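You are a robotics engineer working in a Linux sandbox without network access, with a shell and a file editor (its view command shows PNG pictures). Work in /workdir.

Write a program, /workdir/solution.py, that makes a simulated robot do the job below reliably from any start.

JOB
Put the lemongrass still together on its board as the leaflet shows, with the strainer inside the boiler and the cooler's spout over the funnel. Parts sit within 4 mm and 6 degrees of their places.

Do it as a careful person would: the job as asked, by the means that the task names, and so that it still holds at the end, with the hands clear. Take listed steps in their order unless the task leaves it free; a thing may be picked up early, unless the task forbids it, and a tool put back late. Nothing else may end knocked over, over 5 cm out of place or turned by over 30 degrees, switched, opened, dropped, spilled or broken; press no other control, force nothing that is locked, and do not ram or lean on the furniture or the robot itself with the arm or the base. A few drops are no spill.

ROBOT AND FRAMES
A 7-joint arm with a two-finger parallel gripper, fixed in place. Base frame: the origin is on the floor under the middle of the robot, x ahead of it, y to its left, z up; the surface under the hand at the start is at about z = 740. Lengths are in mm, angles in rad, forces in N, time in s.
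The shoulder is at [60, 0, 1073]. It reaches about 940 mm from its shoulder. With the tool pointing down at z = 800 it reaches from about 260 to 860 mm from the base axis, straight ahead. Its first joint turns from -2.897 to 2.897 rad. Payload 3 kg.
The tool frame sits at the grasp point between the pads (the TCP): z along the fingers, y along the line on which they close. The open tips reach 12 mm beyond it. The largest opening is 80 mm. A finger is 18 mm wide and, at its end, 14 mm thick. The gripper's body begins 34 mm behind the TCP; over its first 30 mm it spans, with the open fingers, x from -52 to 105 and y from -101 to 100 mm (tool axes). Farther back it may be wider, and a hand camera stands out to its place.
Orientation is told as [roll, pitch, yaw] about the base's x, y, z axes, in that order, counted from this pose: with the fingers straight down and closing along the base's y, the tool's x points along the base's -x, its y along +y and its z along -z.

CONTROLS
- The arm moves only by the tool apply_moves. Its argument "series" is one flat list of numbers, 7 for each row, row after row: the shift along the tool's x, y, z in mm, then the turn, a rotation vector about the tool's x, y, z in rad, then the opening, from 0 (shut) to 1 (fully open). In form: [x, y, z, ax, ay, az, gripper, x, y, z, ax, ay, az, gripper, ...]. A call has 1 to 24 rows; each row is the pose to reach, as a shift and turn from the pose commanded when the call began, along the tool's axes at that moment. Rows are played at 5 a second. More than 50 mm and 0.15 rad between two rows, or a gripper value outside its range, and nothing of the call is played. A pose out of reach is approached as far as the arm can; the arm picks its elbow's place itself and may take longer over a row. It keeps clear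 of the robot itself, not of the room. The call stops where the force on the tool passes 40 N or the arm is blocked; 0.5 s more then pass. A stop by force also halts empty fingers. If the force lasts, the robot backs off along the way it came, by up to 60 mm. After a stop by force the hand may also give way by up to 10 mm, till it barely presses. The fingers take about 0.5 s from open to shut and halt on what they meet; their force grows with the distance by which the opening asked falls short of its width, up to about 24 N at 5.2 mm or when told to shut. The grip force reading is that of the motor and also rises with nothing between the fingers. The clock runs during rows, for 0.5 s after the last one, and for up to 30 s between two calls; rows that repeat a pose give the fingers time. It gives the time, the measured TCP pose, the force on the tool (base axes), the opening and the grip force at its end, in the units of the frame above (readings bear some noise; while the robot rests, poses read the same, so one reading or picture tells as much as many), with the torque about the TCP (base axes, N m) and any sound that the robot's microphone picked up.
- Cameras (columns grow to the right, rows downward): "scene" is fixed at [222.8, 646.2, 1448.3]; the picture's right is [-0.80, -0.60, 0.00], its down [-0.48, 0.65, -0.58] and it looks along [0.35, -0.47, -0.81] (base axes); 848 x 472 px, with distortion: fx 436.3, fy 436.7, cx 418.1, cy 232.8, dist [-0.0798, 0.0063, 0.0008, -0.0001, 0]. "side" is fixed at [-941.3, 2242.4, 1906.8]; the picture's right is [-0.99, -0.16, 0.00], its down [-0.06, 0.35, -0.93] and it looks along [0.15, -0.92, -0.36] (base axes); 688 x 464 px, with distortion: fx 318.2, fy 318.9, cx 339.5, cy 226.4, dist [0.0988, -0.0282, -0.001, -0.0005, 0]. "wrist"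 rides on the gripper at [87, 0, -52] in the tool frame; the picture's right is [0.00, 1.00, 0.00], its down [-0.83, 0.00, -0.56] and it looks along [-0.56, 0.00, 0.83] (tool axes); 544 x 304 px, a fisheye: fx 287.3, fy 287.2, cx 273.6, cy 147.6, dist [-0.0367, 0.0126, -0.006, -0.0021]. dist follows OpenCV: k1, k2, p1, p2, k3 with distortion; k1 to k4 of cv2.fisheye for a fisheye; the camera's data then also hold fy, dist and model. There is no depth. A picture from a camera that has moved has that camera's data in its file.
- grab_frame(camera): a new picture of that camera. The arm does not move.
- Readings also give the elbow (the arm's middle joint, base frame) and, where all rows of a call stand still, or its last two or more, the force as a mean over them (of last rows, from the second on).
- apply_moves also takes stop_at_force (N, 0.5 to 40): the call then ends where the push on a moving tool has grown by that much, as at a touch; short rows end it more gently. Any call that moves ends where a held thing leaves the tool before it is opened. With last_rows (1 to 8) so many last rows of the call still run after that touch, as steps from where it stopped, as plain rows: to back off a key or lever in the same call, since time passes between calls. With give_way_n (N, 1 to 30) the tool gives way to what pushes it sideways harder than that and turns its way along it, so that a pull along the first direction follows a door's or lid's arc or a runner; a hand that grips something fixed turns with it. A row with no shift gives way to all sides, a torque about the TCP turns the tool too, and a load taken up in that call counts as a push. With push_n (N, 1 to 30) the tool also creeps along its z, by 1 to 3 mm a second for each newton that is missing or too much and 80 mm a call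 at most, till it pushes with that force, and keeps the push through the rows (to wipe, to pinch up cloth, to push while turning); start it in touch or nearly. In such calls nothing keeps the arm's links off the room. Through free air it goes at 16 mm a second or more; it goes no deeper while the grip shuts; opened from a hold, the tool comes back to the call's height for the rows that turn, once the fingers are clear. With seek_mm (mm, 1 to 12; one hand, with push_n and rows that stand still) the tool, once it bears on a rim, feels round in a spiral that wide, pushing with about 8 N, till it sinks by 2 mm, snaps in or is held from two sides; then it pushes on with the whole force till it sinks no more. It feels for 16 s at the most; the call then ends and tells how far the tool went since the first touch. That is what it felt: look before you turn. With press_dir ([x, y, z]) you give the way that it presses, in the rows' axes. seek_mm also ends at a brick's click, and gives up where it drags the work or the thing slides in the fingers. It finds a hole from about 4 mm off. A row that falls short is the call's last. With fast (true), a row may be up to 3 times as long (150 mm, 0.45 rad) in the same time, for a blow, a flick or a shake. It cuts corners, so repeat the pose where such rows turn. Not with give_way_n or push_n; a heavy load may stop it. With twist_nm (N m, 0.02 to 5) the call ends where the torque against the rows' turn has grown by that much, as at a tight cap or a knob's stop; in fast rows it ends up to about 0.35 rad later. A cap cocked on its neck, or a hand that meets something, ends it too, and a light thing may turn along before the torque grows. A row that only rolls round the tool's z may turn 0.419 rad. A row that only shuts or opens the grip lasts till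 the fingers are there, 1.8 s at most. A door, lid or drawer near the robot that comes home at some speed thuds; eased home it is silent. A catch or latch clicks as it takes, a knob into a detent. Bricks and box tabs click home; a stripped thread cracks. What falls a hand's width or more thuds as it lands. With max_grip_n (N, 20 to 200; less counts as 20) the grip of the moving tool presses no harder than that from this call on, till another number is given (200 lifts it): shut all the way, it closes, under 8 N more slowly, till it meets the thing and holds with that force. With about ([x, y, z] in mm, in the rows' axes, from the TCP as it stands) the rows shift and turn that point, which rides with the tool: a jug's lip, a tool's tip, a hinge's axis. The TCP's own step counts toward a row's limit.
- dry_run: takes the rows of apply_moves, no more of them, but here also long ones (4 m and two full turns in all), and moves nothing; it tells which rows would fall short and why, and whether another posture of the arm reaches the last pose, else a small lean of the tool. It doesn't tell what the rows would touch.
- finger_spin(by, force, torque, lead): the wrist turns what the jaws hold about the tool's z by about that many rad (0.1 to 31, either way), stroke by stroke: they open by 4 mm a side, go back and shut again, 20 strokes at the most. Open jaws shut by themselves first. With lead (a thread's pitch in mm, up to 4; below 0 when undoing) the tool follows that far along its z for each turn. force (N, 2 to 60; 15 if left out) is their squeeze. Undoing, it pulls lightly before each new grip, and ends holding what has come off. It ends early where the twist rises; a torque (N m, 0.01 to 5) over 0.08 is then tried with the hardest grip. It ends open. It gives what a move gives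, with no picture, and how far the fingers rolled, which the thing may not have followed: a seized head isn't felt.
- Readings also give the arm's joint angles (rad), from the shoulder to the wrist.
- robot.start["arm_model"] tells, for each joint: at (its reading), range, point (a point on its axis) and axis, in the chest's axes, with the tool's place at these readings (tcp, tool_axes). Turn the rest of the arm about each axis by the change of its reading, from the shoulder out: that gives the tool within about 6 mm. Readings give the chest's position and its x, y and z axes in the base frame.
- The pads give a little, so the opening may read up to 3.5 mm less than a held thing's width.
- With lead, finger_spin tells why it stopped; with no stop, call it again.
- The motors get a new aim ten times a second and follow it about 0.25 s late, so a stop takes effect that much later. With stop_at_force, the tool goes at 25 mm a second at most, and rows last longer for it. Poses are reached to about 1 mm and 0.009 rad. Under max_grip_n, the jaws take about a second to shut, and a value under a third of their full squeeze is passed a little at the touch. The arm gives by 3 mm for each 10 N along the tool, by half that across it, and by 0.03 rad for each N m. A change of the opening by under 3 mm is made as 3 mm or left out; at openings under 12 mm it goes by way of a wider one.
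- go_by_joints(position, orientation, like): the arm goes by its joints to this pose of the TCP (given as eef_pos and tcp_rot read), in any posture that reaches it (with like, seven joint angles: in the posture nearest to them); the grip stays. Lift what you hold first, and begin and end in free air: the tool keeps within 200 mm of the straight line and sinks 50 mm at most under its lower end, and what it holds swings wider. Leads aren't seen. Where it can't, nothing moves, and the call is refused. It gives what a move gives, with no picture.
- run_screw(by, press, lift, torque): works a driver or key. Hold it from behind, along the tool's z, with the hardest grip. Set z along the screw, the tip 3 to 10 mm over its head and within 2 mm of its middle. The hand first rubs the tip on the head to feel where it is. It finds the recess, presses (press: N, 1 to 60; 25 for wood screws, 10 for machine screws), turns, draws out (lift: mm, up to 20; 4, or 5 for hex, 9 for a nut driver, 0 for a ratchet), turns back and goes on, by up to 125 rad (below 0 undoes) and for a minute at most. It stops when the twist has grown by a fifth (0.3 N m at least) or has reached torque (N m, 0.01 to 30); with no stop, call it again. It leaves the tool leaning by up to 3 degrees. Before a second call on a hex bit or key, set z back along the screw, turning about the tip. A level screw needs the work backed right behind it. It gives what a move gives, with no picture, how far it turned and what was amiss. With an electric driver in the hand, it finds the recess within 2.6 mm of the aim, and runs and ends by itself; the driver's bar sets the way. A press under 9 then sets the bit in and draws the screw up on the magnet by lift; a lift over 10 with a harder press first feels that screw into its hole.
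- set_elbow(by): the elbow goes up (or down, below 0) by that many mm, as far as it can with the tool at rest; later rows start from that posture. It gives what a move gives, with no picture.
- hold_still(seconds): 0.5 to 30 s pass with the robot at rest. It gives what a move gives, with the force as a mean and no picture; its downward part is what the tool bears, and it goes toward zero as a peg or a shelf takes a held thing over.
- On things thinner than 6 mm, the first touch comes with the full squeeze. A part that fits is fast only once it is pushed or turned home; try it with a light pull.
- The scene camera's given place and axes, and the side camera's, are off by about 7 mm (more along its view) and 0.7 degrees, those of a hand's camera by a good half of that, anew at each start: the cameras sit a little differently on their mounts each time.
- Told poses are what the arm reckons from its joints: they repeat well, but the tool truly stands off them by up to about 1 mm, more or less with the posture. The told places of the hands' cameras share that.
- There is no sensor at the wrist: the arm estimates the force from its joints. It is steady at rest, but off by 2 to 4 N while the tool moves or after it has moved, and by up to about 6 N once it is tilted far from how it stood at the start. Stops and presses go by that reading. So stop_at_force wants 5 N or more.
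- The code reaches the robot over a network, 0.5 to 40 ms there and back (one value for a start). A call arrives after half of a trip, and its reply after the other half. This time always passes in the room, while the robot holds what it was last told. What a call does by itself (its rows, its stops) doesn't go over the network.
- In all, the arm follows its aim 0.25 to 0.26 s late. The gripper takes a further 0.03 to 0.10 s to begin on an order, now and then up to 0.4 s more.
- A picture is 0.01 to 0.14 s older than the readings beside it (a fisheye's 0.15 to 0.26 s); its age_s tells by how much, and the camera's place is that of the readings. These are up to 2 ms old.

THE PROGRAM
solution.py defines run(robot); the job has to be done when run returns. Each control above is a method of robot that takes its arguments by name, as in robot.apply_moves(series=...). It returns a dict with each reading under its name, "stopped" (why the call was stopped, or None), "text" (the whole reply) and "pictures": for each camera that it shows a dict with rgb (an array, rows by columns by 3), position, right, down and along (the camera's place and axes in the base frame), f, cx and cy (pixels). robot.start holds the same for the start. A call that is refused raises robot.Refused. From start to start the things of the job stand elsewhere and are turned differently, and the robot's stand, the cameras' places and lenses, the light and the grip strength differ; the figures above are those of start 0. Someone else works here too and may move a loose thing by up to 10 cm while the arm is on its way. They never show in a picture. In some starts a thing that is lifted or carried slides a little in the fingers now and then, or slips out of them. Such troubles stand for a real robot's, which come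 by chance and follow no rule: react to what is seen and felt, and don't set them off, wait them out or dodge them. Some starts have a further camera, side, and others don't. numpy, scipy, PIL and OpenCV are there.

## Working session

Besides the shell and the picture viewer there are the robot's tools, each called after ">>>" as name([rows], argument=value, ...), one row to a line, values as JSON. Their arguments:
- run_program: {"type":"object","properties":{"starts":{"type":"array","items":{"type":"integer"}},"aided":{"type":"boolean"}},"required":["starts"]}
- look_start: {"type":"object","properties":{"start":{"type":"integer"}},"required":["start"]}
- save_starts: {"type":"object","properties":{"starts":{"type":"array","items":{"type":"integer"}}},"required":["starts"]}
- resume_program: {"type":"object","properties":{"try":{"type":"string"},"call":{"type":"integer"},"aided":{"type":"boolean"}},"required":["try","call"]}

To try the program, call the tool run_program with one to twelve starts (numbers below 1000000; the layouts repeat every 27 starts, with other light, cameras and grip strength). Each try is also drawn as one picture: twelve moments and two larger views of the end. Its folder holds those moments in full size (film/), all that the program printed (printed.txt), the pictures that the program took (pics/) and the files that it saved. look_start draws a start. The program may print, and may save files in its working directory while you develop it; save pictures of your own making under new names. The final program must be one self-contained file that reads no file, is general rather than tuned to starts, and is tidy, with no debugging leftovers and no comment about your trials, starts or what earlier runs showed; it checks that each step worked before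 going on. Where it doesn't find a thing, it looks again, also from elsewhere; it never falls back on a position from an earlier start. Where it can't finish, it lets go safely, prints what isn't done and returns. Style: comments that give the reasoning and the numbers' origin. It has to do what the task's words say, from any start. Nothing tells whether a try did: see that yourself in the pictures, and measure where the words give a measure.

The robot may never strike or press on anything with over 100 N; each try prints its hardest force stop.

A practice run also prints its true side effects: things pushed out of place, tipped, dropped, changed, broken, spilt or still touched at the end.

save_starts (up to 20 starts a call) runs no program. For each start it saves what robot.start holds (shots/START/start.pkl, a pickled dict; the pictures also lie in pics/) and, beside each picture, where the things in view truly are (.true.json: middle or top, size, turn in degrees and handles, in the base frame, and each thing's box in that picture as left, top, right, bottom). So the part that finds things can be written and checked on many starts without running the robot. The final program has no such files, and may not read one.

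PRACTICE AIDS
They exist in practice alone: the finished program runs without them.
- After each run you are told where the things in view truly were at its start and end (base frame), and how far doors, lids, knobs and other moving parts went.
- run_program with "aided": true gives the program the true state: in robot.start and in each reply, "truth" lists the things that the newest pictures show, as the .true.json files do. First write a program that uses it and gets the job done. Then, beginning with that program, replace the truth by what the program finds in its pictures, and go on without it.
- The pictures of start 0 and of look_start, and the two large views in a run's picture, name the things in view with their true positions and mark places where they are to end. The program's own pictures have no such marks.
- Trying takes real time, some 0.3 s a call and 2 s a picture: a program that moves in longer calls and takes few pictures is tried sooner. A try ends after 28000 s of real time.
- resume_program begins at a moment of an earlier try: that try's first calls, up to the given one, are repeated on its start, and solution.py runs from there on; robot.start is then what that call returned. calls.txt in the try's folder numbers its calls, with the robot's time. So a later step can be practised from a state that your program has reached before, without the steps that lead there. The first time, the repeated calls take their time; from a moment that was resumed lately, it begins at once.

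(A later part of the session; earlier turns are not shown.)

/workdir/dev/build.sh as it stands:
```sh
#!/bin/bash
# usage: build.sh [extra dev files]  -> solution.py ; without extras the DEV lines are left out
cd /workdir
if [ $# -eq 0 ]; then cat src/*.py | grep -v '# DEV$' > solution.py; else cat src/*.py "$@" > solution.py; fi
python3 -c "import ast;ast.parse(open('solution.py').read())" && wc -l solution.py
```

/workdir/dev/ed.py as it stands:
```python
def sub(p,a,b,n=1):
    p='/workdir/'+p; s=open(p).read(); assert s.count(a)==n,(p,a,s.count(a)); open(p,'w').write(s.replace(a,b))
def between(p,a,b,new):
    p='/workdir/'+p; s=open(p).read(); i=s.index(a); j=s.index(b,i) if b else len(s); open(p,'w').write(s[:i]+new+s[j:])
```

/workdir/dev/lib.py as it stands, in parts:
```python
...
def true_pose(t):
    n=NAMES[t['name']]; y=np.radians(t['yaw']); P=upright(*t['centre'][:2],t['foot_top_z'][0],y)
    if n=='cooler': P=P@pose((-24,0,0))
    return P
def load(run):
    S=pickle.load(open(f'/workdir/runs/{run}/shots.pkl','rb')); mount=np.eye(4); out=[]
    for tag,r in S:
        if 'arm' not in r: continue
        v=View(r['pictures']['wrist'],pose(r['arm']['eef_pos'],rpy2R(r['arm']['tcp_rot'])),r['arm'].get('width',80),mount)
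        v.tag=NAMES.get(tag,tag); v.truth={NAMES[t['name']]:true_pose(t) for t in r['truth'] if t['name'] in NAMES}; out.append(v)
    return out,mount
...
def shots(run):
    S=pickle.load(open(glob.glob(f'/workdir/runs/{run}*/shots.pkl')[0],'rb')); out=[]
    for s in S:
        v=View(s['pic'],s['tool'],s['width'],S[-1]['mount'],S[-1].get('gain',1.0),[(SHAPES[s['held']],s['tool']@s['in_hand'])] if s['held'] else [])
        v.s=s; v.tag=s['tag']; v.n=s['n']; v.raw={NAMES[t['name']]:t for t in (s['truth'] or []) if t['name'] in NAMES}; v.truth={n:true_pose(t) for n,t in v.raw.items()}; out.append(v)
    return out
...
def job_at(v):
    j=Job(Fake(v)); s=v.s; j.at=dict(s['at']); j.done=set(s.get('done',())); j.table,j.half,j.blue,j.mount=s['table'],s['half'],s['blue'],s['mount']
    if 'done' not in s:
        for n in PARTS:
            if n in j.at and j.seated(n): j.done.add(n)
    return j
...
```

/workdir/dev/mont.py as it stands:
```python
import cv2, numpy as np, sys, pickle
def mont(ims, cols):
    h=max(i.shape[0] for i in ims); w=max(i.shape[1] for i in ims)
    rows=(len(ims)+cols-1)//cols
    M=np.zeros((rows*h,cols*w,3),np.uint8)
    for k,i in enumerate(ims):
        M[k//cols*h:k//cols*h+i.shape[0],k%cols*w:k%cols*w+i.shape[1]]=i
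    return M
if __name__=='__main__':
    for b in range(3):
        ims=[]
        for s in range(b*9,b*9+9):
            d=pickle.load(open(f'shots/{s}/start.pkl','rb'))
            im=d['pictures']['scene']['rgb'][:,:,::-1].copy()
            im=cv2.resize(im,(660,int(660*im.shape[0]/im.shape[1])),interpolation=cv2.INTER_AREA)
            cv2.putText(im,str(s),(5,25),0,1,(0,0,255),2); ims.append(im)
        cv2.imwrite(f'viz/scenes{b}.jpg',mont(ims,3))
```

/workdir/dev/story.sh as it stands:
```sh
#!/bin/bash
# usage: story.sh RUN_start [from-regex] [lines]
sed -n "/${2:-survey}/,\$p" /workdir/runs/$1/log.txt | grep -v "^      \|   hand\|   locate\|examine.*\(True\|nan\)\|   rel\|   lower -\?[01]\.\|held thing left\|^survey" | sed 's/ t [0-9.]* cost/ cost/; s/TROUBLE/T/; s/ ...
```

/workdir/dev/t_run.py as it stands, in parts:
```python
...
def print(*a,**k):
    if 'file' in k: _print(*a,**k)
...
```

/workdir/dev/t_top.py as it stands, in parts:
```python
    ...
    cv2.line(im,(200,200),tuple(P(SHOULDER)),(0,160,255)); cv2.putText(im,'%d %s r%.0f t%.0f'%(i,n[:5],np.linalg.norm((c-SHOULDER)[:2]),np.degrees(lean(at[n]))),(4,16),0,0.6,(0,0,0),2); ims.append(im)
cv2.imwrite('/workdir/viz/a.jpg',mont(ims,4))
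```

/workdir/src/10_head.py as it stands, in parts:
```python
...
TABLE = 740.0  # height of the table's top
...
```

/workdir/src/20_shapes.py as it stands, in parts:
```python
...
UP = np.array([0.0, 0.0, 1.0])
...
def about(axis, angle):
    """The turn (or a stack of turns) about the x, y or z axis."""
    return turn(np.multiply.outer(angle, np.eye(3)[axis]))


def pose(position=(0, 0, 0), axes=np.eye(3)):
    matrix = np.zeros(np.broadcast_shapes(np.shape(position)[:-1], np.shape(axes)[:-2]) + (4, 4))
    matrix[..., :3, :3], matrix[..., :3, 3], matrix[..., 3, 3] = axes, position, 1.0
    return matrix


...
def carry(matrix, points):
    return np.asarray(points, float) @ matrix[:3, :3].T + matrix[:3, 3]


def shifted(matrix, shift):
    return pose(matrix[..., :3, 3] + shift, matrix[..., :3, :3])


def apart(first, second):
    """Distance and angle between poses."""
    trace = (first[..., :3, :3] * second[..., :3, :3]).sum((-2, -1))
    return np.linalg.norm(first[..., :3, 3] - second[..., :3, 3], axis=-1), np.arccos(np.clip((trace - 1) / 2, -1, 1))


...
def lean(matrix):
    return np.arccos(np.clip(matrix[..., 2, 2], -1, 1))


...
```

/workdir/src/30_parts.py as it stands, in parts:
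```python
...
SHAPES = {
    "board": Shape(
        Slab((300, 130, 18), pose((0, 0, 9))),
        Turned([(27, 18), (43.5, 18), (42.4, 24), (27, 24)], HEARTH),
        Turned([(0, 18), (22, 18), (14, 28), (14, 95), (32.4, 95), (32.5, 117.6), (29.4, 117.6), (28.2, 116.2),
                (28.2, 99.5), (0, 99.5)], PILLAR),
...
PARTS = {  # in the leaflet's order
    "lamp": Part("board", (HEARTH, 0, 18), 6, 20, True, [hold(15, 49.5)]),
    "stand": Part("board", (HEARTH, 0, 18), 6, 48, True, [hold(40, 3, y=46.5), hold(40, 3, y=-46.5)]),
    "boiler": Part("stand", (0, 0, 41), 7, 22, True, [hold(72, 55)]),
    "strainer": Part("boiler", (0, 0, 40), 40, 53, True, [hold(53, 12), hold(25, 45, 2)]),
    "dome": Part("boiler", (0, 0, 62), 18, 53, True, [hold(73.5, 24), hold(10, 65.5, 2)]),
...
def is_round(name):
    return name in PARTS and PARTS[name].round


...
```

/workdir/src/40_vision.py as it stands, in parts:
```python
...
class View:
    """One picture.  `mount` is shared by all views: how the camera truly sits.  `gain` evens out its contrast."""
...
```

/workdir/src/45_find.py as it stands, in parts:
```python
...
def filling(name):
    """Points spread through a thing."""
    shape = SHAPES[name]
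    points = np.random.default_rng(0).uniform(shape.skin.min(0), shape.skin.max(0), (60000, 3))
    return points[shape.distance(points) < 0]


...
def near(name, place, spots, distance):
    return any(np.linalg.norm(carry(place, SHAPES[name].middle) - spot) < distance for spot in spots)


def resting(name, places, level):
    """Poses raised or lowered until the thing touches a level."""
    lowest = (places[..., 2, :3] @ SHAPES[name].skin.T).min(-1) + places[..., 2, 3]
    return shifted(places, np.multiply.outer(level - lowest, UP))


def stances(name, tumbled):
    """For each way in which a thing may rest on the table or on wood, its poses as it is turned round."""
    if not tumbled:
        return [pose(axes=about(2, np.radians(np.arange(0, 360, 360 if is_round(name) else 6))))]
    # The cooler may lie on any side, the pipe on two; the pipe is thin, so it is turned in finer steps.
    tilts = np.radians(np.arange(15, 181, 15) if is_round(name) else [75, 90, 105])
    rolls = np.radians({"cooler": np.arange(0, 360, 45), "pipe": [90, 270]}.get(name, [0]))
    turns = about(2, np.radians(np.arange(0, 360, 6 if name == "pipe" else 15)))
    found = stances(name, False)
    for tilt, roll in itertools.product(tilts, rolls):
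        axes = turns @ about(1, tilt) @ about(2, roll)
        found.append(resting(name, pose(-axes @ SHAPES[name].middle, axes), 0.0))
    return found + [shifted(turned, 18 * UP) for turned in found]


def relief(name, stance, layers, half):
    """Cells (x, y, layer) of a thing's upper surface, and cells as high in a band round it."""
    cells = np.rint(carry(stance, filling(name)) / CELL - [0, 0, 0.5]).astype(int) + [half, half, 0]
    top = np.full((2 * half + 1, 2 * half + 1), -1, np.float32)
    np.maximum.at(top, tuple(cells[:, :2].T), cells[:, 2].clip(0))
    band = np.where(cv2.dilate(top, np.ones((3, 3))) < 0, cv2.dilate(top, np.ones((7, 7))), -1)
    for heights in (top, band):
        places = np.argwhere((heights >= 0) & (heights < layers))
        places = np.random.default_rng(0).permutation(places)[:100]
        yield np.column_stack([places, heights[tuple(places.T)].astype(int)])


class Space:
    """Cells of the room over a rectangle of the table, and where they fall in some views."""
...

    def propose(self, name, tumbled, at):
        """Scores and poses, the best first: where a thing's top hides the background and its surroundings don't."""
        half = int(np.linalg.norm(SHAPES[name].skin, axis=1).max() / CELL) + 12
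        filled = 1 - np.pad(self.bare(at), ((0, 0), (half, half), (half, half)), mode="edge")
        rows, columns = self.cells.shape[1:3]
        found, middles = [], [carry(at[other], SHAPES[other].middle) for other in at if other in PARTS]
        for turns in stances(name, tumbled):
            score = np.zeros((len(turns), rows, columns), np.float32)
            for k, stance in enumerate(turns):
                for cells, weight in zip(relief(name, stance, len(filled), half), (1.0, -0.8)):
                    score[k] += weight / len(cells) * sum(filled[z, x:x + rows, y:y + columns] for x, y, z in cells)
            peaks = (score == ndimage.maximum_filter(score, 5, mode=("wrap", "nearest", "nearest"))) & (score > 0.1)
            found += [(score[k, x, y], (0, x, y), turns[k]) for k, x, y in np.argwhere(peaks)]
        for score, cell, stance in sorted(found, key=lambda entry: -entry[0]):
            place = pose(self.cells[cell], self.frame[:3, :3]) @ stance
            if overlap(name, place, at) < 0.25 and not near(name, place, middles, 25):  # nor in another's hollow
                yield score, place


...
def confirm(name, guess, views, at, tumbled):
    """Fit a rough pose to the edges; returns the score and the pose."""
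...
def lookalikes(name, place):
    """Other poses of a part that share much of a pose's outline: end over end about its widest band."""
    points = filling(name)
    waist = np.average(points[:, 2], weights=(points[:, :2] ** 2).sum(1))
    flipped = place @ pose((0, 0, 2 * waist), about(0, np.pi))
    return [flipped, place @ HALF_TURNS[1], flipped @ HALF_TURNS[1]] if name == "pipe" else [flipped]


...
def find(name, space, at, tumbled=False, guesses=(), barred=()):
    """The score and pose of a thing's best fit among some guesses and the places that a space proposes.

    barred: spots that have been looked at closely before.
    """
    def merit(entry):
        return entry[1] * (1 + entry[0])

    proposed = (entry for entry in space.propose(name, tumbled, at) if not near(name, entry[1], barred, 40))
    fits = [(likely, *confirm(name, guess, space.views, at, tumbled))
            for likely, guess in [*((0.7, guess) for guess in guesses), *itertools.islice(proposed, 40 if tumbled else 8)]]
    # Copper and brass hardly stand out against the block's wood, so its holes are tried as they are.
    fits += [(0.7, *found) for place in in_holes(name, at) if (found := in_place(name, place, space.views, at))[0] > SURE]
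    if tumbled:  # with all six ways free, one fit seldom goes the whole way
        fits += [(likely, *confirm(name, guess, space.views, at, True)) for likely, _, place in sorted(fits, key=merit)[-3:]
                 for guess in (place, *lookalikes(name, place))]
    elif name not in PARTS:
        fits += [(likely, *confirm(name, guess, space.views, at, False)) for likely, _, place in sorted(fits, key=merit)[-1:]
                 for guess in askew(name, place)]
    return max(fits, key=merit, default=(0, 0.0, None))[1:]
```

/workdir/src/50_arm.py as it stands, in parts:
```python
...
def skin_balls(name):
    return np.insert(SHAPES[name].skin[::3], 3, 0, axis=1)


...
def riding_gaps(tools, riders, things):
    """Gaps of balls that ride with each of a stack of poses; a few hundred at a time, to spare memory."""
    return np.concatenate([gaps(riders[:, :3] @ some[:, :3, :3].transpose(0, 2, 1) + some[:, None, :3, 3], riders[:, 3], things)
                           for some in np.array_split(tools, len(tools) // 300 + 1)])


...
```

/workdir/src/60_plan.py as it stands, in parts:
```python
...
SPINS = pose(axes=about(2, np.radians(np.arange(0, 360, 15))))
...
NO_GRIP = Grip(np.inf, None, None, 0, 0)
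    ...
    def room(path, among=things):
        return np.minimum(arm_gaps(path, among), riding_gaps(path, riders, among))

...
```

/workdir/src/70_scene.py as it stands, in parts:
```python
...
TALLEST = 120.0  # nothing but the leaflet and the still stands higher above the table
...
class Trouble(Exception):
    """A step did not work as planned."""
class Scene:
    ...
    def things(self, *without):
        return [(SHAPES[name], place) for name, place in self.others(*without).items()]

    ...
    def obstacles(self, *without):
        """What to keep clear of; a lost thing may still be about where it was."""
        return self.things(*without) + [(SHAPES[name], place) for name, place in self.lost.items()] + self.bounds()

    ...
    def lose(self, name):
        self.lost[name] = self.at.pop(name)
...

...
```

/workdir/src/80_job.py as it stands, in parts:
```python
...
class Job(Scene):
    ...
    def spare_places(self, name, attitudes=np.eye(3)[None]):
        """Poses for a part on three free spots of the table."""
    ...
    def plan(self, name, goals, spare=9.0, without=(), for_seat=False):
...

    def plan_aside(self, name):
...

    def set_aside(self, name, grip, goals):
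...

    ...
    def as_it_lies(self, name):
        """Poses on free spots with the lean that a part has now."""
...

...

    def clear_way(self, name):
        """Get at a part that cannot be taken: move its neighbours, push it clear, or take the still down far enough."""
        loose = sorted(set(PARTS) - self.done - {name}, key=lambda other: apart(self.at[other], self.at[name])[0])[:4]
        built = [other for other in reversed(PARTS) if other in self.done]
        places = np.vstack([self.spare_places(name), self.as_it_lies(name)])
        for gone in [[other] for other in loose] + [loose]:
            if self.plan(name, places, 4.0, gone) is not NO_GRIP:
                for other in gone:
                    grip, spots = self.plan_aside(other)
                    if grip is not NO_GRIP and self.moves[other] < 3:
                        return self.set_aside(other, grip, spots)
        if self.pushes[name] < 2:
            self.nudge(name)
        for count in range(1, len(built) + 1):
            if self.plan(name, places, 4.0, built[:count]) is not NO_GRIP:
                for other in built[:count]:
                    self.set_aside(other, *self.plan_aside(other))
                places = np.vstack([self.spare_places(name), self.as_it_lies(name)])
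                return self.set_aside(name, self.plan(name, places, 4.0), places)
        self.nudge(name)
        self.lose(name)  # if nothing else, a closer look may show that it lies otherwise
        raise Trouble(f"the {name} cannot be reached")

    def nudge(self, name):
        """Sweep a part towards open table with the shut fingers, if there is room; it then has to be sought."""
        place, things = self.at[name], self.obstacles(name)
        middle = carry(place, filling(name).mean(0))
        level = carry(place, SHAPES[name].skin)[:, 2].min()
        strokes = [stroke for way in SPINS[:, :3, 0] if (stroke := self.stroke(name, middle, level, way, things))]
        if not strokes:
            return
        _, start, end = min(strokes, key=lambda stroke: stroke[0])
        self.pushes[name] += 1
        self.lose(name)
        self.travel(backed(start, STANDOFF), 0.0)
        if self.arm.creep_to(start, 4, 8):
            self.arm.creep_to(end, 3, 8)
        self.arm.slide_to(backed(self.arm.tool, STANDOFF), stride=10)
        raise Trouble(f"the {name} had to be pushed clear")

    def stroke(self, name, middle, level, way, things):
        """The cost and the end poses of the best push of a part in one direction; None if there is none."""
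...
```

```bash
cd /workdir/dev && cat t_top.py | head -20; cat > t_s67.py <<'E'
from lib import *
S=pickle.load(open('/workdir/runs/034_start67/shots.pkl','rb'))
s=[s for s in S if s['n']>=423 and s['tag'].startswith('study')][0]
s2=[s for s in S if s['n']>=424][0]
at=dict(s2['at']); at['funnel']=s2['lost']['funnel']
pickle.dump(dict(s2,at=at,pic=None),open('s67.pkl','wb'))
im=np.full((800,800,3),255,np.uint8); c=at['funnel'][:2,3]
for n,p in at.items():
    q=carry(p,SHAPES[n].skin)
    for x,y,z in q[np.argsort(q[:,2])]:
        if z<900: cv2.circle(im,(int(400-(y-c[1])*2),int(400-(x-c[0])*2)),1,(int(min(255,(z-740)*2)),60,int(max(0,200-(z-740)*4))),-1)
    cv2.putText(im,n,(int(400-(p[1,3]-c[1])*2),int(400-(p[0,3]-c[0])*2)),0,0.5,(0,0,0),1)
cv2.imwrite('/workdir/viz/a.jpg',im)
print({n:(np.round(p[:3,3]),round(np.degrees(lean(p)))) for n,p in at.items()})
E
python3 t_s67.py | cut -c1-900; grep -n "thermo" ../runs/034_start67/log.txt | head -5 | cut -c1-200
```

```text
from lib import *
H=pickle.load(open('hard0.pkl','rb'))+pickle.load(open('hard1.pkl','rb')); ims=[]
for i in map(int,sys.argv[1:]):
    st,n,at,done,ok=H[i]; j=job_of(st); c=carry(at[n],SHAPES[n].middle); im=np.full((400,400,3),255,np.uint8)
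    P=lambda p:np.rint((p[...,:2]-c[:2])*[1,-1]*0.9+200).astype(np.int32)
    cv2.polylines(im,[P(carry(j.table,np.array([[1,1,0],[1,-1,0],[-1,-1,0],[-1,1,0]])*np.append(j.half,0)))],True,(255,0,0))
    for o,p in at.items():
        for q in P(carry(p,SHAPES[o].skin)): cv2.circle(im,tuple(q),1,(0,0,255) if o==n else (0,130,0) if o in done else (90,90,90),-1)
    cv2.line(im,(200,200),tuple(P(SHOULDER)),(0,160,255)); cv2.putText(im,'%d %s r%.0f t%.0f'%(i,n[:5],np.linalg.norm((c-SHOULDER)[:2]),np.degrees(lean(at[n]))),(4,16),0,0.6,(0,0,0),2); ims.append(im)
cv2.imwrite('/workdir/viz/a.jpg',mont(ims,4))
{'board': (array([557., 277., 740.]), 0), 'leaflet': (array([749., 484., 740.]), 0), 'block': (array([801.,  98., 740.]), 0), 'cooler': (array([670., -16., 740.]), 0), 'thermometer': (array([762., 224., 740.]), 0), 'pipe': (array([719.,  26., 740.]), 0), 'lamp': (array([497., 336., 758.]), 0), 'stand': (array([497., 337., 758.]), 0), 'boiler': (array([498., 338., 799.]), 0), 'strainer': (array([498., 337., 839.]), 0), 'dome': (array([499., 338., 861.]), 0), 'bottle': (array([636., 199., 758.]), 0), 'funnel': (array([726., 219., 744.]), 61)}
```

View /workdir/viz/a.jpg

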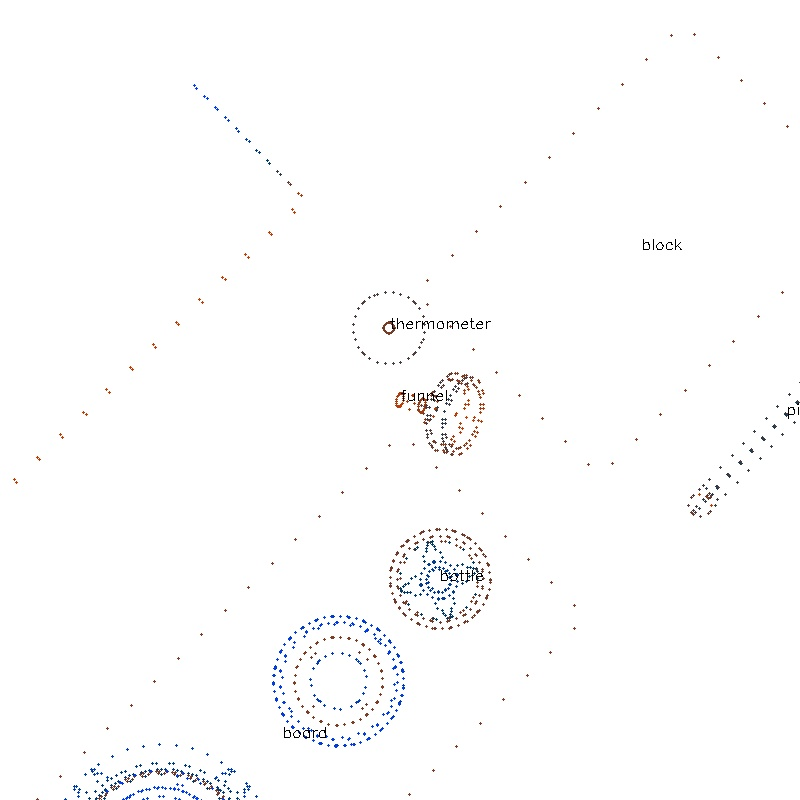

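```bash
cd /workdir/dev && cat > e.py <<'E'
from ed import *
p='../src/45_find.py'
between(p,'def stances(name, tumbled):','def relief(','''def stances(name, lying):
    """For each way in which a thing may stand or lie on a level, its poses as it is turned round."""
    if not lying:
        return [pose(axes=about(2, np.radians(np.arange(0, 360, 360 if is_round(name) else 6))))]
    # The cooler may lie on any side, the pipe on two; the pipe is thin, so it is turned in finer steps.
    tilts = np.radians(np.arange(15, 181, 15) if is_round(name) else [75, 90, 105])
    rolls = np.radians({"cooler": np.arange(0, 360, 45), "pipe": [90, 270]}.get(name, [0]))
    turns = about(2, np.radians(np.arange(0, 360, 6 if name == "pipe" else 15)))
    attitudes = (turns @ about(1, tilt) @ about(2, roll) for tilt, roll in itertools.product(tilts, rolls))
    return [resting(name, pose(-axes @ SHAPES[name].middle, axes), 0.0) for axes in attitudes]


''')
sub(p,'def propose(self, name, tumbled, at):','def propose(self, name, ways, at):')
sub(p,'for turns in stances(name, tumbled):','for turns in ways:')
between(p,'    proposed = (entry for entry in space.propose','    # Copper and brass hardly','''    guesses = [(0.7, guess) for guess in guesses]
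    for lying in range(1 + tumbled):  # apart, since the many ways of lying would crowd out the one of standing
        ways = stances(name, lying)
        ways += [shifted(turns, 18 * UP) for turns in ways if tumbled]  # on the board or the block
        proposed = (entry for entry in space.propose(name, ways, at) if not near(name, entry[1], barred, 40))
        guesses += itertools.islice(proposed, 40 if lying else 8 + 6 * tumbled)
    fits = [(likely, *confirm(name, guess, space.views, at, tumbled)) for likely, guess in guesses]
''')
p='../src/80_job.py'
between(p,'    def clear_way(self, name):','    def nudge(self, name):','''    def remove_one(self, names):
        """Set aside the first of some parts that can be taken and has not been moved too often; True if one was."""
        for name in names:
            grip, spots = self.plan_aside(name)
            if grip is not NO_GRIP and self.moves[name] < 3:
                self.set_aside(name, grip, spots)
                return True
        return False

    def clear_way(self, name):
        """Get at a part that cannot be taken: move its neighbours, push it clear, or take the still down far enough."""
        distances = {other: apart(self.at[other], self.at[name])[0] for other in set(PARTS) - self.done - {name}}
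        loose = sorted(distances, key=distances.get)[:4]
        built = [other for other in reversed(PARTS) if other in self.done]
        places = np.vstack([self.spare_places(name), self.as_it_lies(name)])
        for gone in [[other] for other in loose] + [loose]:
            if self.plan(name, places, 4.0, gone) is not NO_GRIP and self.remove_one(gone):
                return
        if self.pushes[name] < 2:
            self.nudge(name)
        if self.remove_one(other for other in loose if distances[other] < 120):  # to make room for a push
            return
        for count in range(1, len(built) + 1):
            if self.plan(name, places, 4.0, built[:count]) is not NO_GRIP:
                for other in built[:count]:
                    self.set_aside(other, *self.plan_aside(other))
                places = np.vstack([self.spare_places(name), self.as_it_lies(name)])
                return self.set_aside(name, self.plan(name, places, 4.0), places)
        self.nudge(name)
        self.lose(name)  # if nothing else, a closer look may show that it lies otherwise
        raise Trouble(f"the {name} cannot be reached")

''')
E
python3 e.py; cat > t_s82.py <<'E'
from lib import *
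import time
S=pickle.load(open('s82.pkl','rb'))
V=[View(s['pic'],s['tool'],s['width'],s['mount'],s['gain']) for s in S if 450<s['n']<476]
s=S[25]; at=s['at']; T=true_pose([t for t in s['truth'] if 'cooler' in t['name']][0]); print(T[:3,3])
sp=Space(V,s['blue'],s['table'],s['half'],TALLEST); t=time.time()
sc,p=find('cooler',sp,at,True); print(sc,p[:3,3],lean(p),time.time()-t)
s=pickle.load(open('s67.pkl','rb'))
class V: pass
v=V(); v.s=s; v.tool=s['tool']; j=job_at(v); n='funnel'
print('aside',j.plan_aside('thermometer')[0].cost)
del j.at['thermometer']; p=j.at[n]; mid=carry(p,filling(n).mean(0)); th=j.obstacles(n)
print([(round(s[0],1),np.round((s[2]-s[1])[:2,3])) for w in SPINS[:,:3,0] if (s:=j.stroke(n,mid,TABLE,w,th))])
E
python3 t_s82.py
```

```text
[703.01692091 158.95131414 758.        ]
0.3336555 [650.94504941 213.02361688 822.43003947] 1.3051629080981246 13.599050045013428
aside 2.4732171766807367
[]Traceback (most recent call last):
  File "/workdir/dev/e.py", line 3, in <module>
    between(p,'def stances(name, tumbled):','def relief(','''def stances(name, lying):
    ~~~~~~~^^^^^^^^^^^^^^^^^^^^^^^^^^^^^^^^^^^^^^^^^^^^^^^^^^^^^^^^^^^^^^^^^^^^^^^^^^^
        """For each way in which a thing may stand or lie on a level, its poses as it is turned round."""
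        ^^^^^^^^^^^^^^^^^^^^^^^^^^^^^^^^^^^^^^^^^^^^^^^^^^^^^^^^^^^^^^^^^^^^^^^^^^^^^^^^^^^^^^^^^^^^^^^^^
    ...<9 lines>...
    
    
    ''')
    ^^^^
  File "/workdir/dev/ed.py", line 4, in between
    p='/workdir/'+p; s=open(p).read(); i=s.index(a); j=s.index(b,i) if b else len(s); open(p,'w').write(s[:i]+new+s[j:])
                       ~~~~^^^
FileNotFoundError: [Errno 2] No such file or directory: '/workdir/../src/45_find.py'
```

```bash
cd /workdir/dev && sed -i "s#'../src/#'src/#" e.py && python3 e.py && python3 t_s82.py 2>&1 | tail -4
```

```text
[703.01692091 158.95131414 758.        ]
0.35866484 [702.22933971 157.51139556 741.27090829] 0.010769095222527104 15.289165735244751
aside 2.4732171766807367
[]
```

```bash
cd /workdir/dev && python3 - <<'E'
from ed import *
sub('src/45_find.py','for guess in (place, *lookalikes(name, place))]','for guess in (place, shifted(place, 18 * UP), *lookalikes(name, place))]')
E
cat >> t_s82.py <<'E'
for gone in ['bottle'],['bottle','pipe'],['bottle','block'],['bottle','board']:
    at=dict(j.at)
    for g in gone: del j.at[g]
    th=j.obstacles(n); print(gone,[(round(s[0],1),np.round((s[2]-s[1])[:2,3])) for w in SPINS[:,:3,0] if (s:=j.stroke(n,mid,TABLE,w,th))][:3], j.plan(n,j.as_it_lies(n),4.0).cost)
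    j.at=at
for w in SPINS[:,:3,0]:
    shifts=np.outer(np.arange(0,101,10),w); room=riding_gaps(shifted(p,shifts+3*UP),skin_balls(n),j.things(n)); print(np.round(w[:2],1),round(room[0],1),(np.minimum.accumulate(room)>min(room[0],3)-1).sum(),end='; ')
E
python3 t_s82.py 2>&1 | tail -8 | cut -c1-900; sed -n 1,60p ../src/50_arm.py
```

```text
            ~~~~~~~~~~~~~~~~^^^^^^^^^^^^^^^^^^^^^^^
  File "/workdir/src/80_job.py", line 187, in awkwardness
    taken = [(other, place) for at in (self.at, self.finished_still()) for other, place in at.items()
                                                ~~~~~~~~~~~~~~~~~~~^^
  File "/workdir/src/80_job.py", line 182, in finished_still
    at[name] = at[name] if name in self.done else seat_of(name, at)
               ~~^^^^^^
KeyError: 'bottle'

# ----------------------------------------------------------------------------
# The arm: where it reaches, what room it needs, and moving it.
# ----------------------------------------------------------------------------

# From robot.start["arm_model"]: the links' lengths, and the wrist's place behind and beside the TCP.
SHOULDER = np.array([60.0, 0.0, 1073.0])
UPPER_ARM, FOREARM, WRIST_BACK, WRIST_ASIDE = 326.6, 392.8, 207.0, 88.0
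FOREARM_KINK = 0.21                   # between the forearm's own axis and the line from elbow to wrist
MAST = np.array([-138.0, 180.0])      # the pole on the robot's stand; the elbow is stopped 115 mm from it
HANGING = np.diag([-1.0, 1.0, -1.0])  # the tool's axes at zero roll, pitch and yaw
CAMERA_AT, CAMERA_ALONG = np.array([87.0, 0, -52]), unit(np.array([-0.56, 0, 0.83]))  # in the tool's frame

Posture = collections.namedtuple("Posture", "elbow wrist left roll spare")


def tool_axes(roll, pitch, yaw):
    return about(2, yaw) @ about(1, pitch) @ about(0, roll) @ HANGING


def tool_angles(tool):
    return Rotation.from_matrix(tool[:3, :3] @ HANGING).as_euler("xyz")


def posture(tools):
    """Roughly how the arm stands for a stack of tool poses; spare is below 0 where it should not go."""
    along = tools[:, :3, 2]
    flange = tools[:, :3, 3] - SHOULDER - WRIST_BACK * along
    aside = unit(flange - dot(flange, along)[:, None] * along)
    wrist = flange - WRIST_ASIDE * aside
    span, way = np.linalg.norm(wrist, axis=1), unit(wrist)
    # The arm's plane settles between the upright one and the one that holds the tool's axis.
    left = unit(np.cross(aside, along) + unit(np.cross(UP, way)))
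    corner = np.arccos(np.clip((span ** 2 + FOREARM ** 2 - UPPER_ARM ** 2) / (2 * span * FOREARM), -1, 1))
    elbow = wrist + FOREARM * (np.sin(corner)[:, None] * np.cross(way, left) - np.cos(corner)[:, None] * way)
    bend = np.arctan2(dot(way, aside), dot(way, along)) - corner - FOREARM_KINK
    roll = wrap(np.arctan2(dot(aside, tools[:, :3, 1]), -dot(aside, tools[:, :3, 0])) + np.pi / 4) - np.pi / 4
    # The true limits are a span of 212 to 719 mm, a bend from -0.58 and a roll of -3.65 to 2.08.
    from_mast = np.linalg.norm((SHOULDER + elbow)[:, :2] - MAST, axis=1)
    spare = np.min([(712 - span) / 80, (span - 235) / 120, bend, roll + 3.45, 1.88 - roll, (from_mast - 130) / 60], axis=0)
    return Posture(SHOULDER + elbow, SHOULDER + wrist, left, roll, spare)


def straight(start, end, count=40):
    share = np.linspace(0, 1, count)[:, None]
    spin = Rotation.from_matrix(end[:3, :3] @ start[:3, :3].T).as_rotvec()
    return pose(start[:3, 3] + share * (end - start)[:3, 3], turn(share * spin) @ start[:3, :3])


def swung(start, end, count=60):
    """A way round the shoulder on which the last joint turns evenly, so that it stays in range."""
    ends = []
    for tool, last_joint in zip((start, end), posture(np.array([start, end])).roll):
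        x, y, z = tool[:3, 3] - WRIST_BACK * tool[:3, 2] - SHOULDER
        roll, pitch, yaw = tool_angles(tool)
        guess = np.arctan2(y, x) - last_joint
        ends.append([np.arctan2(y, x), np.hypot(x, y), z, roll, pitch, guess + wrap(yaw - guess)])
    bearing, radius, height, *angles = np.linspace(*ends, count).T
    axes = tool_axes(*angles)
    flange = SHOULDER + np.stack([radius * np.cos(bearing), radius * np.sin(bearing), height], 1)
```

```bash
cd /workdir/dev && sed -i 's/^for gone in \[.bottle.\],\[.bottle.,.pipe.\].*/j.done.discard("bottle")\nfor gone in ["bottle"],["bottle","pipe"],["bottle","block"]:/' t_s82.py && python3 t_s82.py 2>&1 | tail -8 | cut -c1-1000; sed -n 60,205p ../src/50_arm.py
```

```text
[703.01692091 158.95131414 758.        ]
0.7779804 [701.73548492 158.34717485 758.66972543] 0.002805079048575214 16.24971342086792
aside 2.4732171766807367
[]
['bottle'] [] inf
['bottle', 'pipe'] [] inf
['bottle', 'block'] [] inf
[1. 0.] 7.6 2; [1.  0.3] 7.6 2; [0.9 0.5] 7.6 4; [0.7 0.7] 7.6 11; [0.5 0.9] 7.6 11; [0.3 1. ] 7.6 2; [0. 1.] 7.6 2; [-0.3  1. ] 7.6 1; [-0.5  0.9] 7.6 1; [-0.7  0.7] 7.6 1; [-0.9  0.5] 7.6 1; [-1.   0.3] 7.6 1; [-1.  0.] 7.6 2; [-1.  -0.3] 7.6 2; [-0.9 -0.5] 7.6 3; [-0.7 -0.7] 7.6 11; [-0.5 -0.9] 7.6 4; [-0.3 -1. ] 7.6 2; [-0. -1.] 7.6 2; [ 0.3 -1. ] 7.6 2; [ 0.5 -0.9] 7.6 1; [ 0.7 -0.7] 7.6 1; [ 0.9 -0.5] 7.6 1; [ 1.  -0.3] 7.6 2; 
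    flange = SHOULDER + np.stack([radius * np.cos(bearing), radius * np.sin(bearing), height], 1)
    return pose(flange + WRIST_BACK * axes[:, :, 2], axes)


def outward(bearing, radius, height, pitch=0.0):
    """A tool pose that faces away from the shoulder."""
    return pose((SHOULDER[0] + radius * np.cos(bearing), radius * np.sin(bearing), height), tool_axes(0, pitch, bearing))


def balls(low, high, radius):
    """Balls (x, y, z, radius) that fill a box."""
    lines = [np.linspace(a + radius, b - radius, int(np.ceil((b - a - 2 * radius) / (1.3 * radius))) + 1)
             if b - a > 2 * radius else [(a + b) / 2] for a, b in zip(low, high)]
    return np.stack(np.meshgrid(*lines, [radius]), -1).reshape(-1, 4)


# The hand in the tool's frame, measured from pictures of it.
HAND_BALLS = np.vstack([
    balls((-22, -102, -52), (22, 102, -34), 9),     # the body's face
    balls((-28, -102, -85), (28, 102, -50), 17),
    balls((-32, -104, -125), (32, 104, -70), 27),
    balls((-56, -18, -86), (-28, 18, -45), 10),     # the box on its back
    balls((78, -18, -88), (115, 18, -49), 10),      # the camera
    balls((30, -14, -104), (90, 14, -68), 14),      # and its stalk
    balls((-70, -70, -160), (70, 70, -112), 24),    # the flange
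    balls((-50, -50, -300), (50, 50, -130), 50)])


def finger_balls(opening):
    sections = np.vstack([np.linspace(a, b, count, endpoint=False)
                          for a, b, count in zip(FINGER, FINGER[1:], (4, 1, 2))] + [FINGER[-1]])
    return np.array([(x * half, side * (opening / 2 + y), z, 0) for z, half, inner, outer in sections
                     for x in (-1, 0, 1) for y in np.linspace(inner, outer, 4 if z > 10 else 2) for side in (-1, 1)])


def skin_balls(name):
    return np.insert(SHAPES[name].skin[::3], 3, 0, axis=1)


def gaps(centres, radii, things):
    """For each row of balls, the least distance to things (shape, pose), as far as it is under 40 mm."""
    least = np.full(centres.shape[:-1], 40.0)
    radii = np.broadcast_to(radii, least.shape)
    middles = centres.mean(-2)
    spread = (np.linalg.norm(centres - middles[..., None, :], axis=-1) + radii).max(-1, initial=0)
    for shape, place in things:
        middle = carry(place, shape.middle)
        near = np.zeros(least.shape, bool)
        rows = np.linalg.norm(middles - middle, axis=-1) < spread + shape.radius + 40
        near[rows] = ((centres[rows] - middle) ** 2).sum(-1) < (shape.radius + radii[rows] + 40) ** 2
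        if near.any():
            least[near] = np.minimum(least[near], shape.distance(carry(inverse(place), centres[near])) - radii[near])
    return least.min(-1)


def riding_gaps(tools, riders, things):
    """Gaps of balls that ride with each of a stack of poses; a few hundred at a time, to spare memory."""
    return np.concatenate([gaps(riders[:, :3] @ some[:, :3, :3].transpose(0, 2, 1) + some[:, None, :3, 3], riders[:, 3], things)
                           for some in np.array_split(tools, len(tools) // 300 + 1)])


def arm_gaps(tools, things):
    """Gaps of the hand's body, the wrist and the forearm, whose flank runs along its left."""
    arm = posture(tools)
    forearm = np.linspace(arm.elbow, arm.wrist, 8, axis=1)
    flank = forearm[:, 4:] + 70 * arm.left[:, None]
    return np.minimum(riding_gaps(tools, HAND_BALLS, things), gaps(np.hstack([forearm, flank]), 62.0, things))


class Arm:
    """Plays paths of tool poses, and keeps the newest readings."""

    def __init__(self, robot):
        self.robot, self.opening = robot, 80.0
        self.read(robot.start)

    def read(self, reply):
        self.tool = pose(reply["eef_pos"], tool_axes(*reply["tcp_rot"]))
        self.width, self.joints = reply["width"], np.array(reply["joint angles"])
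        self.force, self.stopped = np.array(reply["contact_force"]), reply["stopped"]

    def play(self, tools, openings=None, **options):
        """One call.  Its rows count from the measured pose, which also makes up for a steady sag."""
        steps = inverse(self.tool) @ tools
        openings = np.full(len(steps), self.opening) if openings is None else openings
        rows = np.column_stack([steps[:, :3, 3], Rotation.from_matrix(steps[:, :3, :3]).as_rotvec(), openings / 80])
        self.read(self.robot.apply_moves(series=rows.ravel().tolist(), **options))
        off, turned = apart(self.tool, tools[-1])
        return not self.stopped and off < 4 and turned < 0.04

    def follow(self, path, stride=28.0, **options):
        """Go along a path, easing in and out so that nothing held is jerked; True if it got there."""
        lengths, angles = apart(path[1:], path[:-1])
        progress = np.append(0, np.cumsum(np.maximum(lengths / stride, angles / 0.08) + 1e-6))
        calls = int(progress[-1] // 21) + 1
        share = np.linspace(0, 1, int(progress[-1] / calls) + 3)[1:]
        eased = np.append(share * share * (3 - 2 * share), 1.0)  # the last row twice, to settle
        for call in range(calls):
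            marks = np.minimum((call + eased) / calls * progress[-1], progress[-1])
            places = np.stack([np.interp(marks, progress, line) for line in path[:, :3, 3].T], 1)
            axes = Slerp(progress, Rotation.from_matrix(path[:, :3, :3]))(marks).as_matrix()
            rows = pose(places, axes)
            if not self.play(rows, **options) and not self.catch_up(rows[-1]):
                return False
        return True

    def catch_up(self, tool):
        """Close the small gap that a changing sag can leave at the end of a call."""
        distance, angle = apart(self.tool, tool)
        return not self.stopped and distance < 15 and angle < 0.12 and self.play(straight(self.tool, tool, 4)[[1, 2, 3, 3]])

    def slide_to(self, tool, **options):
        return self.follow(straight(self.tool, tool), **options)

    def creep_to(self, tool, stride, force):
        """Go slowly and stop at a touch; True if there was none."""
        while True:
            rows = int(apart(self.tool, tool)[0] / stride) + 1
            if not self.play(straight(self.tool, tool, rows + 1)[1:25], stop_at_force=force):
                return False
            if rows <= 24:
                return True

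    def set_fingers(self, opening):
        self.opening = float(np.clip(opening, 0, 80))
        self.play(np.array([self.tool] * 3))

    def shut_on(self, width):
        """Close in steps of 4 mm, since at full speed the finger that arrives first strikes a blow."""
        openings = np.append(np.arange(self.opening - 4, width - 4, -4).clip(0), [0, 0, 0])
        self.opening = 0.0
        self.play(np.array([self.tool] * len(openings)), openings)

    def wound_up(self):
        """With the upper arm near upright, joints 1 and 3 turn against each other until one runs out."""
        return abs(self.joints[2]) > 0.5

    def unwind(self):
        """Bring joint 3 back to its middle; the hand has to be in free air."""
        x, y, _ = self.tool[:3, 3] - WRIST_BACK * self.tool[:3, 2] - SHOULDER
        like = np.array([np.arctan2(y, x), self.joints[1], 0, self.joints[3], 0, *self.joints[5:]])
        self.read(self.robot.go_by_joints(position=self.tool[:3, 3].tolist(),
                                          orientation=tool_angles(self.tool).tolist(), like=like.tolist()))
```

```bash
cd /workdir/dev && cat > t_s67.py <<'E'
from lib import *
s=pickle.load(open('s67.pkl','rb'))
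class V: pass
v=V(); v.s=s; v.tool=s['tool']; j=job_at(v); n='funnel'
p=j.at[n]; mid=carry(p,filling(n).mean(0))
for gone in [],['thermometer'],['thermometer','bottle'],['thermometer','bottle','block']:
    at=dict(j.at)
    for g in gone: j.at[g]=shifted(j.at[g],(-600,500,0))
    th=j.obstacles(n); print(gone,[(round(s[0],1),np.round((s[2]-s[1])[:2,3])) for w in SPINS[:,:3,0] if (s:=j.stroke(n,mid,TABLE,w,th))][:3], j.plan(n,j.as_it_lies(n),4.0).cost)
    j.at=at
E
python3 t_s67.py | cut -c1-400
```

```text
[] [] inf
['thermometer'] [(np.float64(-1.2), array([57., 57.])), (np.float64(-2.7), array([40., 69.])), (np.float64(-0.3), array([-78., -78.]))] inf
['thermometer', 'bottle'] [(np.float64(-1.3), array([57., 57.])), (np.float64(-2.7), array([40., 69.])), (np.float64(-0.5), array([-78., -78.]))] inf
['thermometer', 'bottle', 'block'] [(np.float64(-3.1), array([49., 49.])), (np.float64(-2.7), array([40., 69.])), (np.float64(-0.5), array([-78., -78.]))] 4.387032988904653
```

```bash
cd /workdir && cat dev/t_drop.py dev/t_cfg.py dev/sum.sh; dev/build.sh dev/t_run.py dev/t_drop.py dev/t_cfg.py
```

```text
LIMIT=24
DROPPED=set(); RNG=None
def HOOK(spy,k):
    """Practice only: open the fingers on the way, to test the recovery."""
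    global RNG
    j=spy.job; rows=np.array(k['series']).reshape(-1,7)
    if RNG is None: RNG=np.random.default_rng(SEED+int(abs(spy.start['eef_pos'][0]*10)))
    if not j.held or j.held in DROPPED or j.held not in WHICH or np.linalg.norm(rows[-1,:3])<70 or len(rows)<6: return None
    DROPPED.add(j.held); f=RNG.uniform(*FRACTION); d=np.linalg.norm(rows[:,:3],axis=1); at=int(np.argmax(d>=f*d[-1]))
    rows=rows[:at+3].copy(); rows[at:,6]=min(1,(j.arm.width+24)/80)
    spy.r.apply_moves(series=rows.ravel().tolist()); spy.r.apply_moves(series=[0,0,0,0,0,0,rows[-1,6]]*2)
    up=inverse(j.arm.tool)[:3,:3]@UP
    rep=dict(spy.r.apply_moves(series=[0,0,0,0,0,0,0])); spy.n+=2
    rep['stopped']='the held thing left the tool'; log('DROP',j.held,'%.2f'%f); return rep
SEED=2; FRACTION=(0.0,0.95); WHICH={"bottle","funnel","cooler","pipe","thermometer","strainer"}
#!/bin/bash
# usage: sum.sh RUN
for d in /workdir/runs/$1_start*; do echo "== $(basename $d) $(grep -h '^end' $d/log.txt) $(grep -h '^final' $d/log.txt | tr ' ' '\n' | grep '^[0-9]' | sort -n | tail -1) tilt $(grep -h '^tilts' $d/log.txt | tr ' ' '\n' | grep '^[0-9]' | sort -n | tail -1) $(grep -ho 'gain [0-9.]*' $d/log.txt)"; grep "TROUBLE\|Error\|   seek\|   lose" $d/log.txt | sed 's/the arm stopped short (stopped in row//; s/ the command.*//' | cut -c1-${2:-120} | head -${3:-8}; done
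2071 solution.py
```

>>> run_program(starts=[67,82], aided=true)

```text
start 67: the program ran to its end; ended at 2666 s after 1053 calls; force stops 0; side effects: none; picture: runs/036_start67/film.png
truly, at the start (base frame, mm): still board middle [559.0, 276.0, 799.0], turned -45.0 degrees; spirit lamp middle [507.0, 93.0, 758.0], turned -100.0 degrees; black pot stand middle [284.0, 344.0, 764.0], turned 97.0 degrees; copper boiler middle [443.0, 493.0, 780.0], turned -46.0 degrees; lemongrass strainer middle [228.0, 457.0, 771.0], turned 92.0 degrees; copper dome middle [348.0, 625.0, 781.0], turned 152.0 degrees; amber bottle middle [605.0, 79.0, 769.0], turned 23.0 degrees; small funnel middle [689.0, 301.0, 758.0], turned 148.0 degrees; copper cooler middle [683.0, -39.0, 791.0], turned -58.0 degrees; copper pipe middle [719.0, 24.0, 769.0], turned 136.0 degrees; thermometer middle [763.0, 222.0, 756.0], turned 86.0 degrees
truly, at the end (base frame, mm): still board middle [559.0, 276.0, 799.0], turned -45.0 degrees; spirit lamp middle [499.0, 337.0, 776.0], turned -144.0 degrees; black pot stand middle [497.0, 336.0, 782.0], turned 156.0 degrees; copper boiler middle [497.0, 336.0, 839.0], turned -45.0 degrees; lemongrass strainer middle [497.0, 336.0, 870.0], turned 92.0 degrees; copper dome middle [497.0, 337.0, 902.0], turned 152.0 degrees; amber bottle middle [637.0, 197.0, 787.0], turned 48.0 degrees; small funnel middle [637.0, 198.0, 819.0], turned -153.0 degrees; copper cooler middle [603.0, 231.0, 891.0], turned -45.0 degrees; copper pipe middle [543.0, 292.0, 958.0], turned -44.0 degrees; thermometer middle [514.0, 320.0, 991.0], turned 23.0 degrees; leaflet middle [749.0, 480.0, 873.0], turned -46.0 degrees
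10 11

start 82: the program ran to its end; ended at 1973 s after 815 calls; force stops 0; side effects: none; picture: runs/036_start82/film.png
truly, at the start (base frame, mm): still board middle [621.0, 244.0, 799.0], turned -121.0 degrees; spirit lamp middle [372.0, 233.0, 758.0], turned -63.0 degrees; black pot stand middle [302.0, 337.0, 764.0], turned 102.0 degrees; copper boiler middle [452.0, 416.0, 780.0], turned 21.0 degrees; lemongrass strainer middle [218.0, 566.0, 771.0], turned -130.0 degrees; copper dome middle [499.0, 642.0, 781.0], turned -93.0 degrees; amber bottle middle [723.0, 36.0, 769.0], turned 168.0 degrees; small funnel middle [901.0, 231.0, 758.0], turned -153.0 degrees; copper cooler middle [832.0, -111.0, 791.0], turned -55.0 degrees; copper pipe middle [889.0, 97.0, 773.0], turned -48.0 degrees; thermometer middle [771.0, 184.0, 756.0], turned 74.0 degrees
truly, at the end (base frame, mm): still board middle [621.0, 244.0, 799.0], turned -121.0 degrees; black pot stand middle [664.0, 316.0, 782.0], turned 72.0 degrees; copper boiler middle [663.0, 316.0, 839.0], turned 20.0 degrees; copper dome middle [664.0, 317.0, 902.0], turned -94.0 degrees; amber bottle middle [563.0, 148.0, 787.0], turned 174.0 degrees; small funnel middle [563.0, 148.0, 819.0], turned 164.0 degrees; copper cooler middle [587.0, 189.0, 891.0], turned -121.0 degrees; copper pipe middle [632.0, 263.0, 958.0], turned -121.0 degrees; thermometer middle [652.0, 298.0, 991.0], turned 73.0 degrees; leaflet middle [804.0, 518.0, 873.0], turned -42.0 degrees
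10 8
```

```bash
cd /workdir; dev/story.sh 036_start67 "DROP funnel" 50 | cut -c1-100; dev/sum.sh 036 100 0
```

```text
DROP funnel 0.88
   shed funnel
   seek 383 funnel 0.60 mid (724.6 247.2 753.0) true (726.0 245.0 752.0) tilt 61/61
   study 398 funnel 0.54 mid (724.7 247.1 753.1) true (726.0 245.0 752.0) tilt 62/61
thermometer call 398 cost 2.1 lean 0 pitch 0 width 36
   aside
DROP thermometer 0.25
   shed thermometer
   seek 452 thermometer 0.60 mid (746.8 301.2 758.3) true (747.0 299.0 758.0) tilt 91/90
thermometer call 452 cost 10.5 lean 17 pitch 100 width 5
   aside
   study 489 funnel 0.55 mid (724.5 247.4 753.0) true (726.0 245.0 752.0) tilt 61/61
funnel call 489 cost 5.0 lean 11 pitch 50 width 40
   lose 512 funnel err (-0.5 -0.1 0.2) tilt 0/0
T 512 the funnel did not stay where it was put
   lose 539 bottle err (-0.8 0.6 0.2) tilt 0/0
   examine 539 bottle False 0.26 misfit 1.0 0.0 err (-0.8 0.6 0.2) tilt 0/0
   seek 598 bottle 0.36 err (0.5 -7.3 36.8) tilt 151/0
   seek 614 funnel 0.67 err (-1.4 2.3 0.4) tilt 0/0
   lose 625 bottle err (0.5 -7.3 36.8) tilt 151/0
T 625 the bottle is not where it was
   seek 663 bottle 0.66 err (0.6 4.2 0.6) tilt 0/0
   study 678 cooler 0.76 err (-0.9 2.2 0.0) yaw 0.9 tilt 0/0
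cooler call 678 cost 0.3 lean 0 pitch 0 width 54
DROP cooler 0.32
   shed cooler
   seek 733 cooler 0.78 err (-0.3 1.5 0.0) yaw 0.0 tilt 0/0
   study 744 cooler 0.74 err (-0.2 1.8 0.0) yaw 0.4 tilt 0/0
cooler call 744 cost 0.3 lean 0 pitch 0 width 54
   lose 777 pipe mid (719.0 25.1 769.1) true (738.0 37.0 754.0) tilt 0/71
T 777 the pipe is not where it was
   seek 818 pipe 0.64 mid (737.5 39.2 756.6) true (738.0 37.0 754.0) tilt 68/71
   study 833 pipe 0.63 mid (737.6 39.3 756.7) true (738.0 37.0 754.0) tilt 68/71
pipe call 833 cost 5.9 lean 2 pitch 70 width 16
   aside
DROP pipe 0.02
   shed pipe
   seek 889 pipe 0.64 mid (731.0 46.5 756.5) true (732.0 45.0 755.0) tilt 68/70
   study 900 pipe 0.66 mid (731.1 46.6 756.5) true (732.0 45.0 755.0) tilt 68/70
pipe call 900 cost 11.8 lean 18 pitch 50 width 16
   aside
   lose 923 pipe err (-4.1 5.8 0.0) yaw -0.2 tilt 0/0
T 923 the pipe did not stay where it was put
   seek 961 pipe 0.58 err (-1.4 1.0 0.0) yaw 0.3 tilt 0/0
   study 976 pipe 0.75 err (-1.7 1.1 0.0) yaw 0.3 tilt 0/0
pipe call 976 cost 1.2 lean 0 pitch 0 width 11
   study 1010 thermometer 0.52 mid (146.9 534.4 758.6) true (148.0 534.0 758.0) tilt 92/90
thermometer call 1010 cost 5.3 lean 12 pitch 80 width 36
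final lamp 0.9 stan 1.9 boil 0.0 stra 0.0 dome 1.0 bott 1.2 funn 1.0 cool 1.3 pipe 1.6 ther 0.4
tilts 0 0 0 0 0 0 0 0 0 0
== 036_start67 end 10 t 2666.0 cpu 537 MB 716 1.9 tilt 0 gain 1.16
== 036_start82 end 10 t 1973.2 cpu 392 MB 465 1.4 tilt 0 gain 1.08
```

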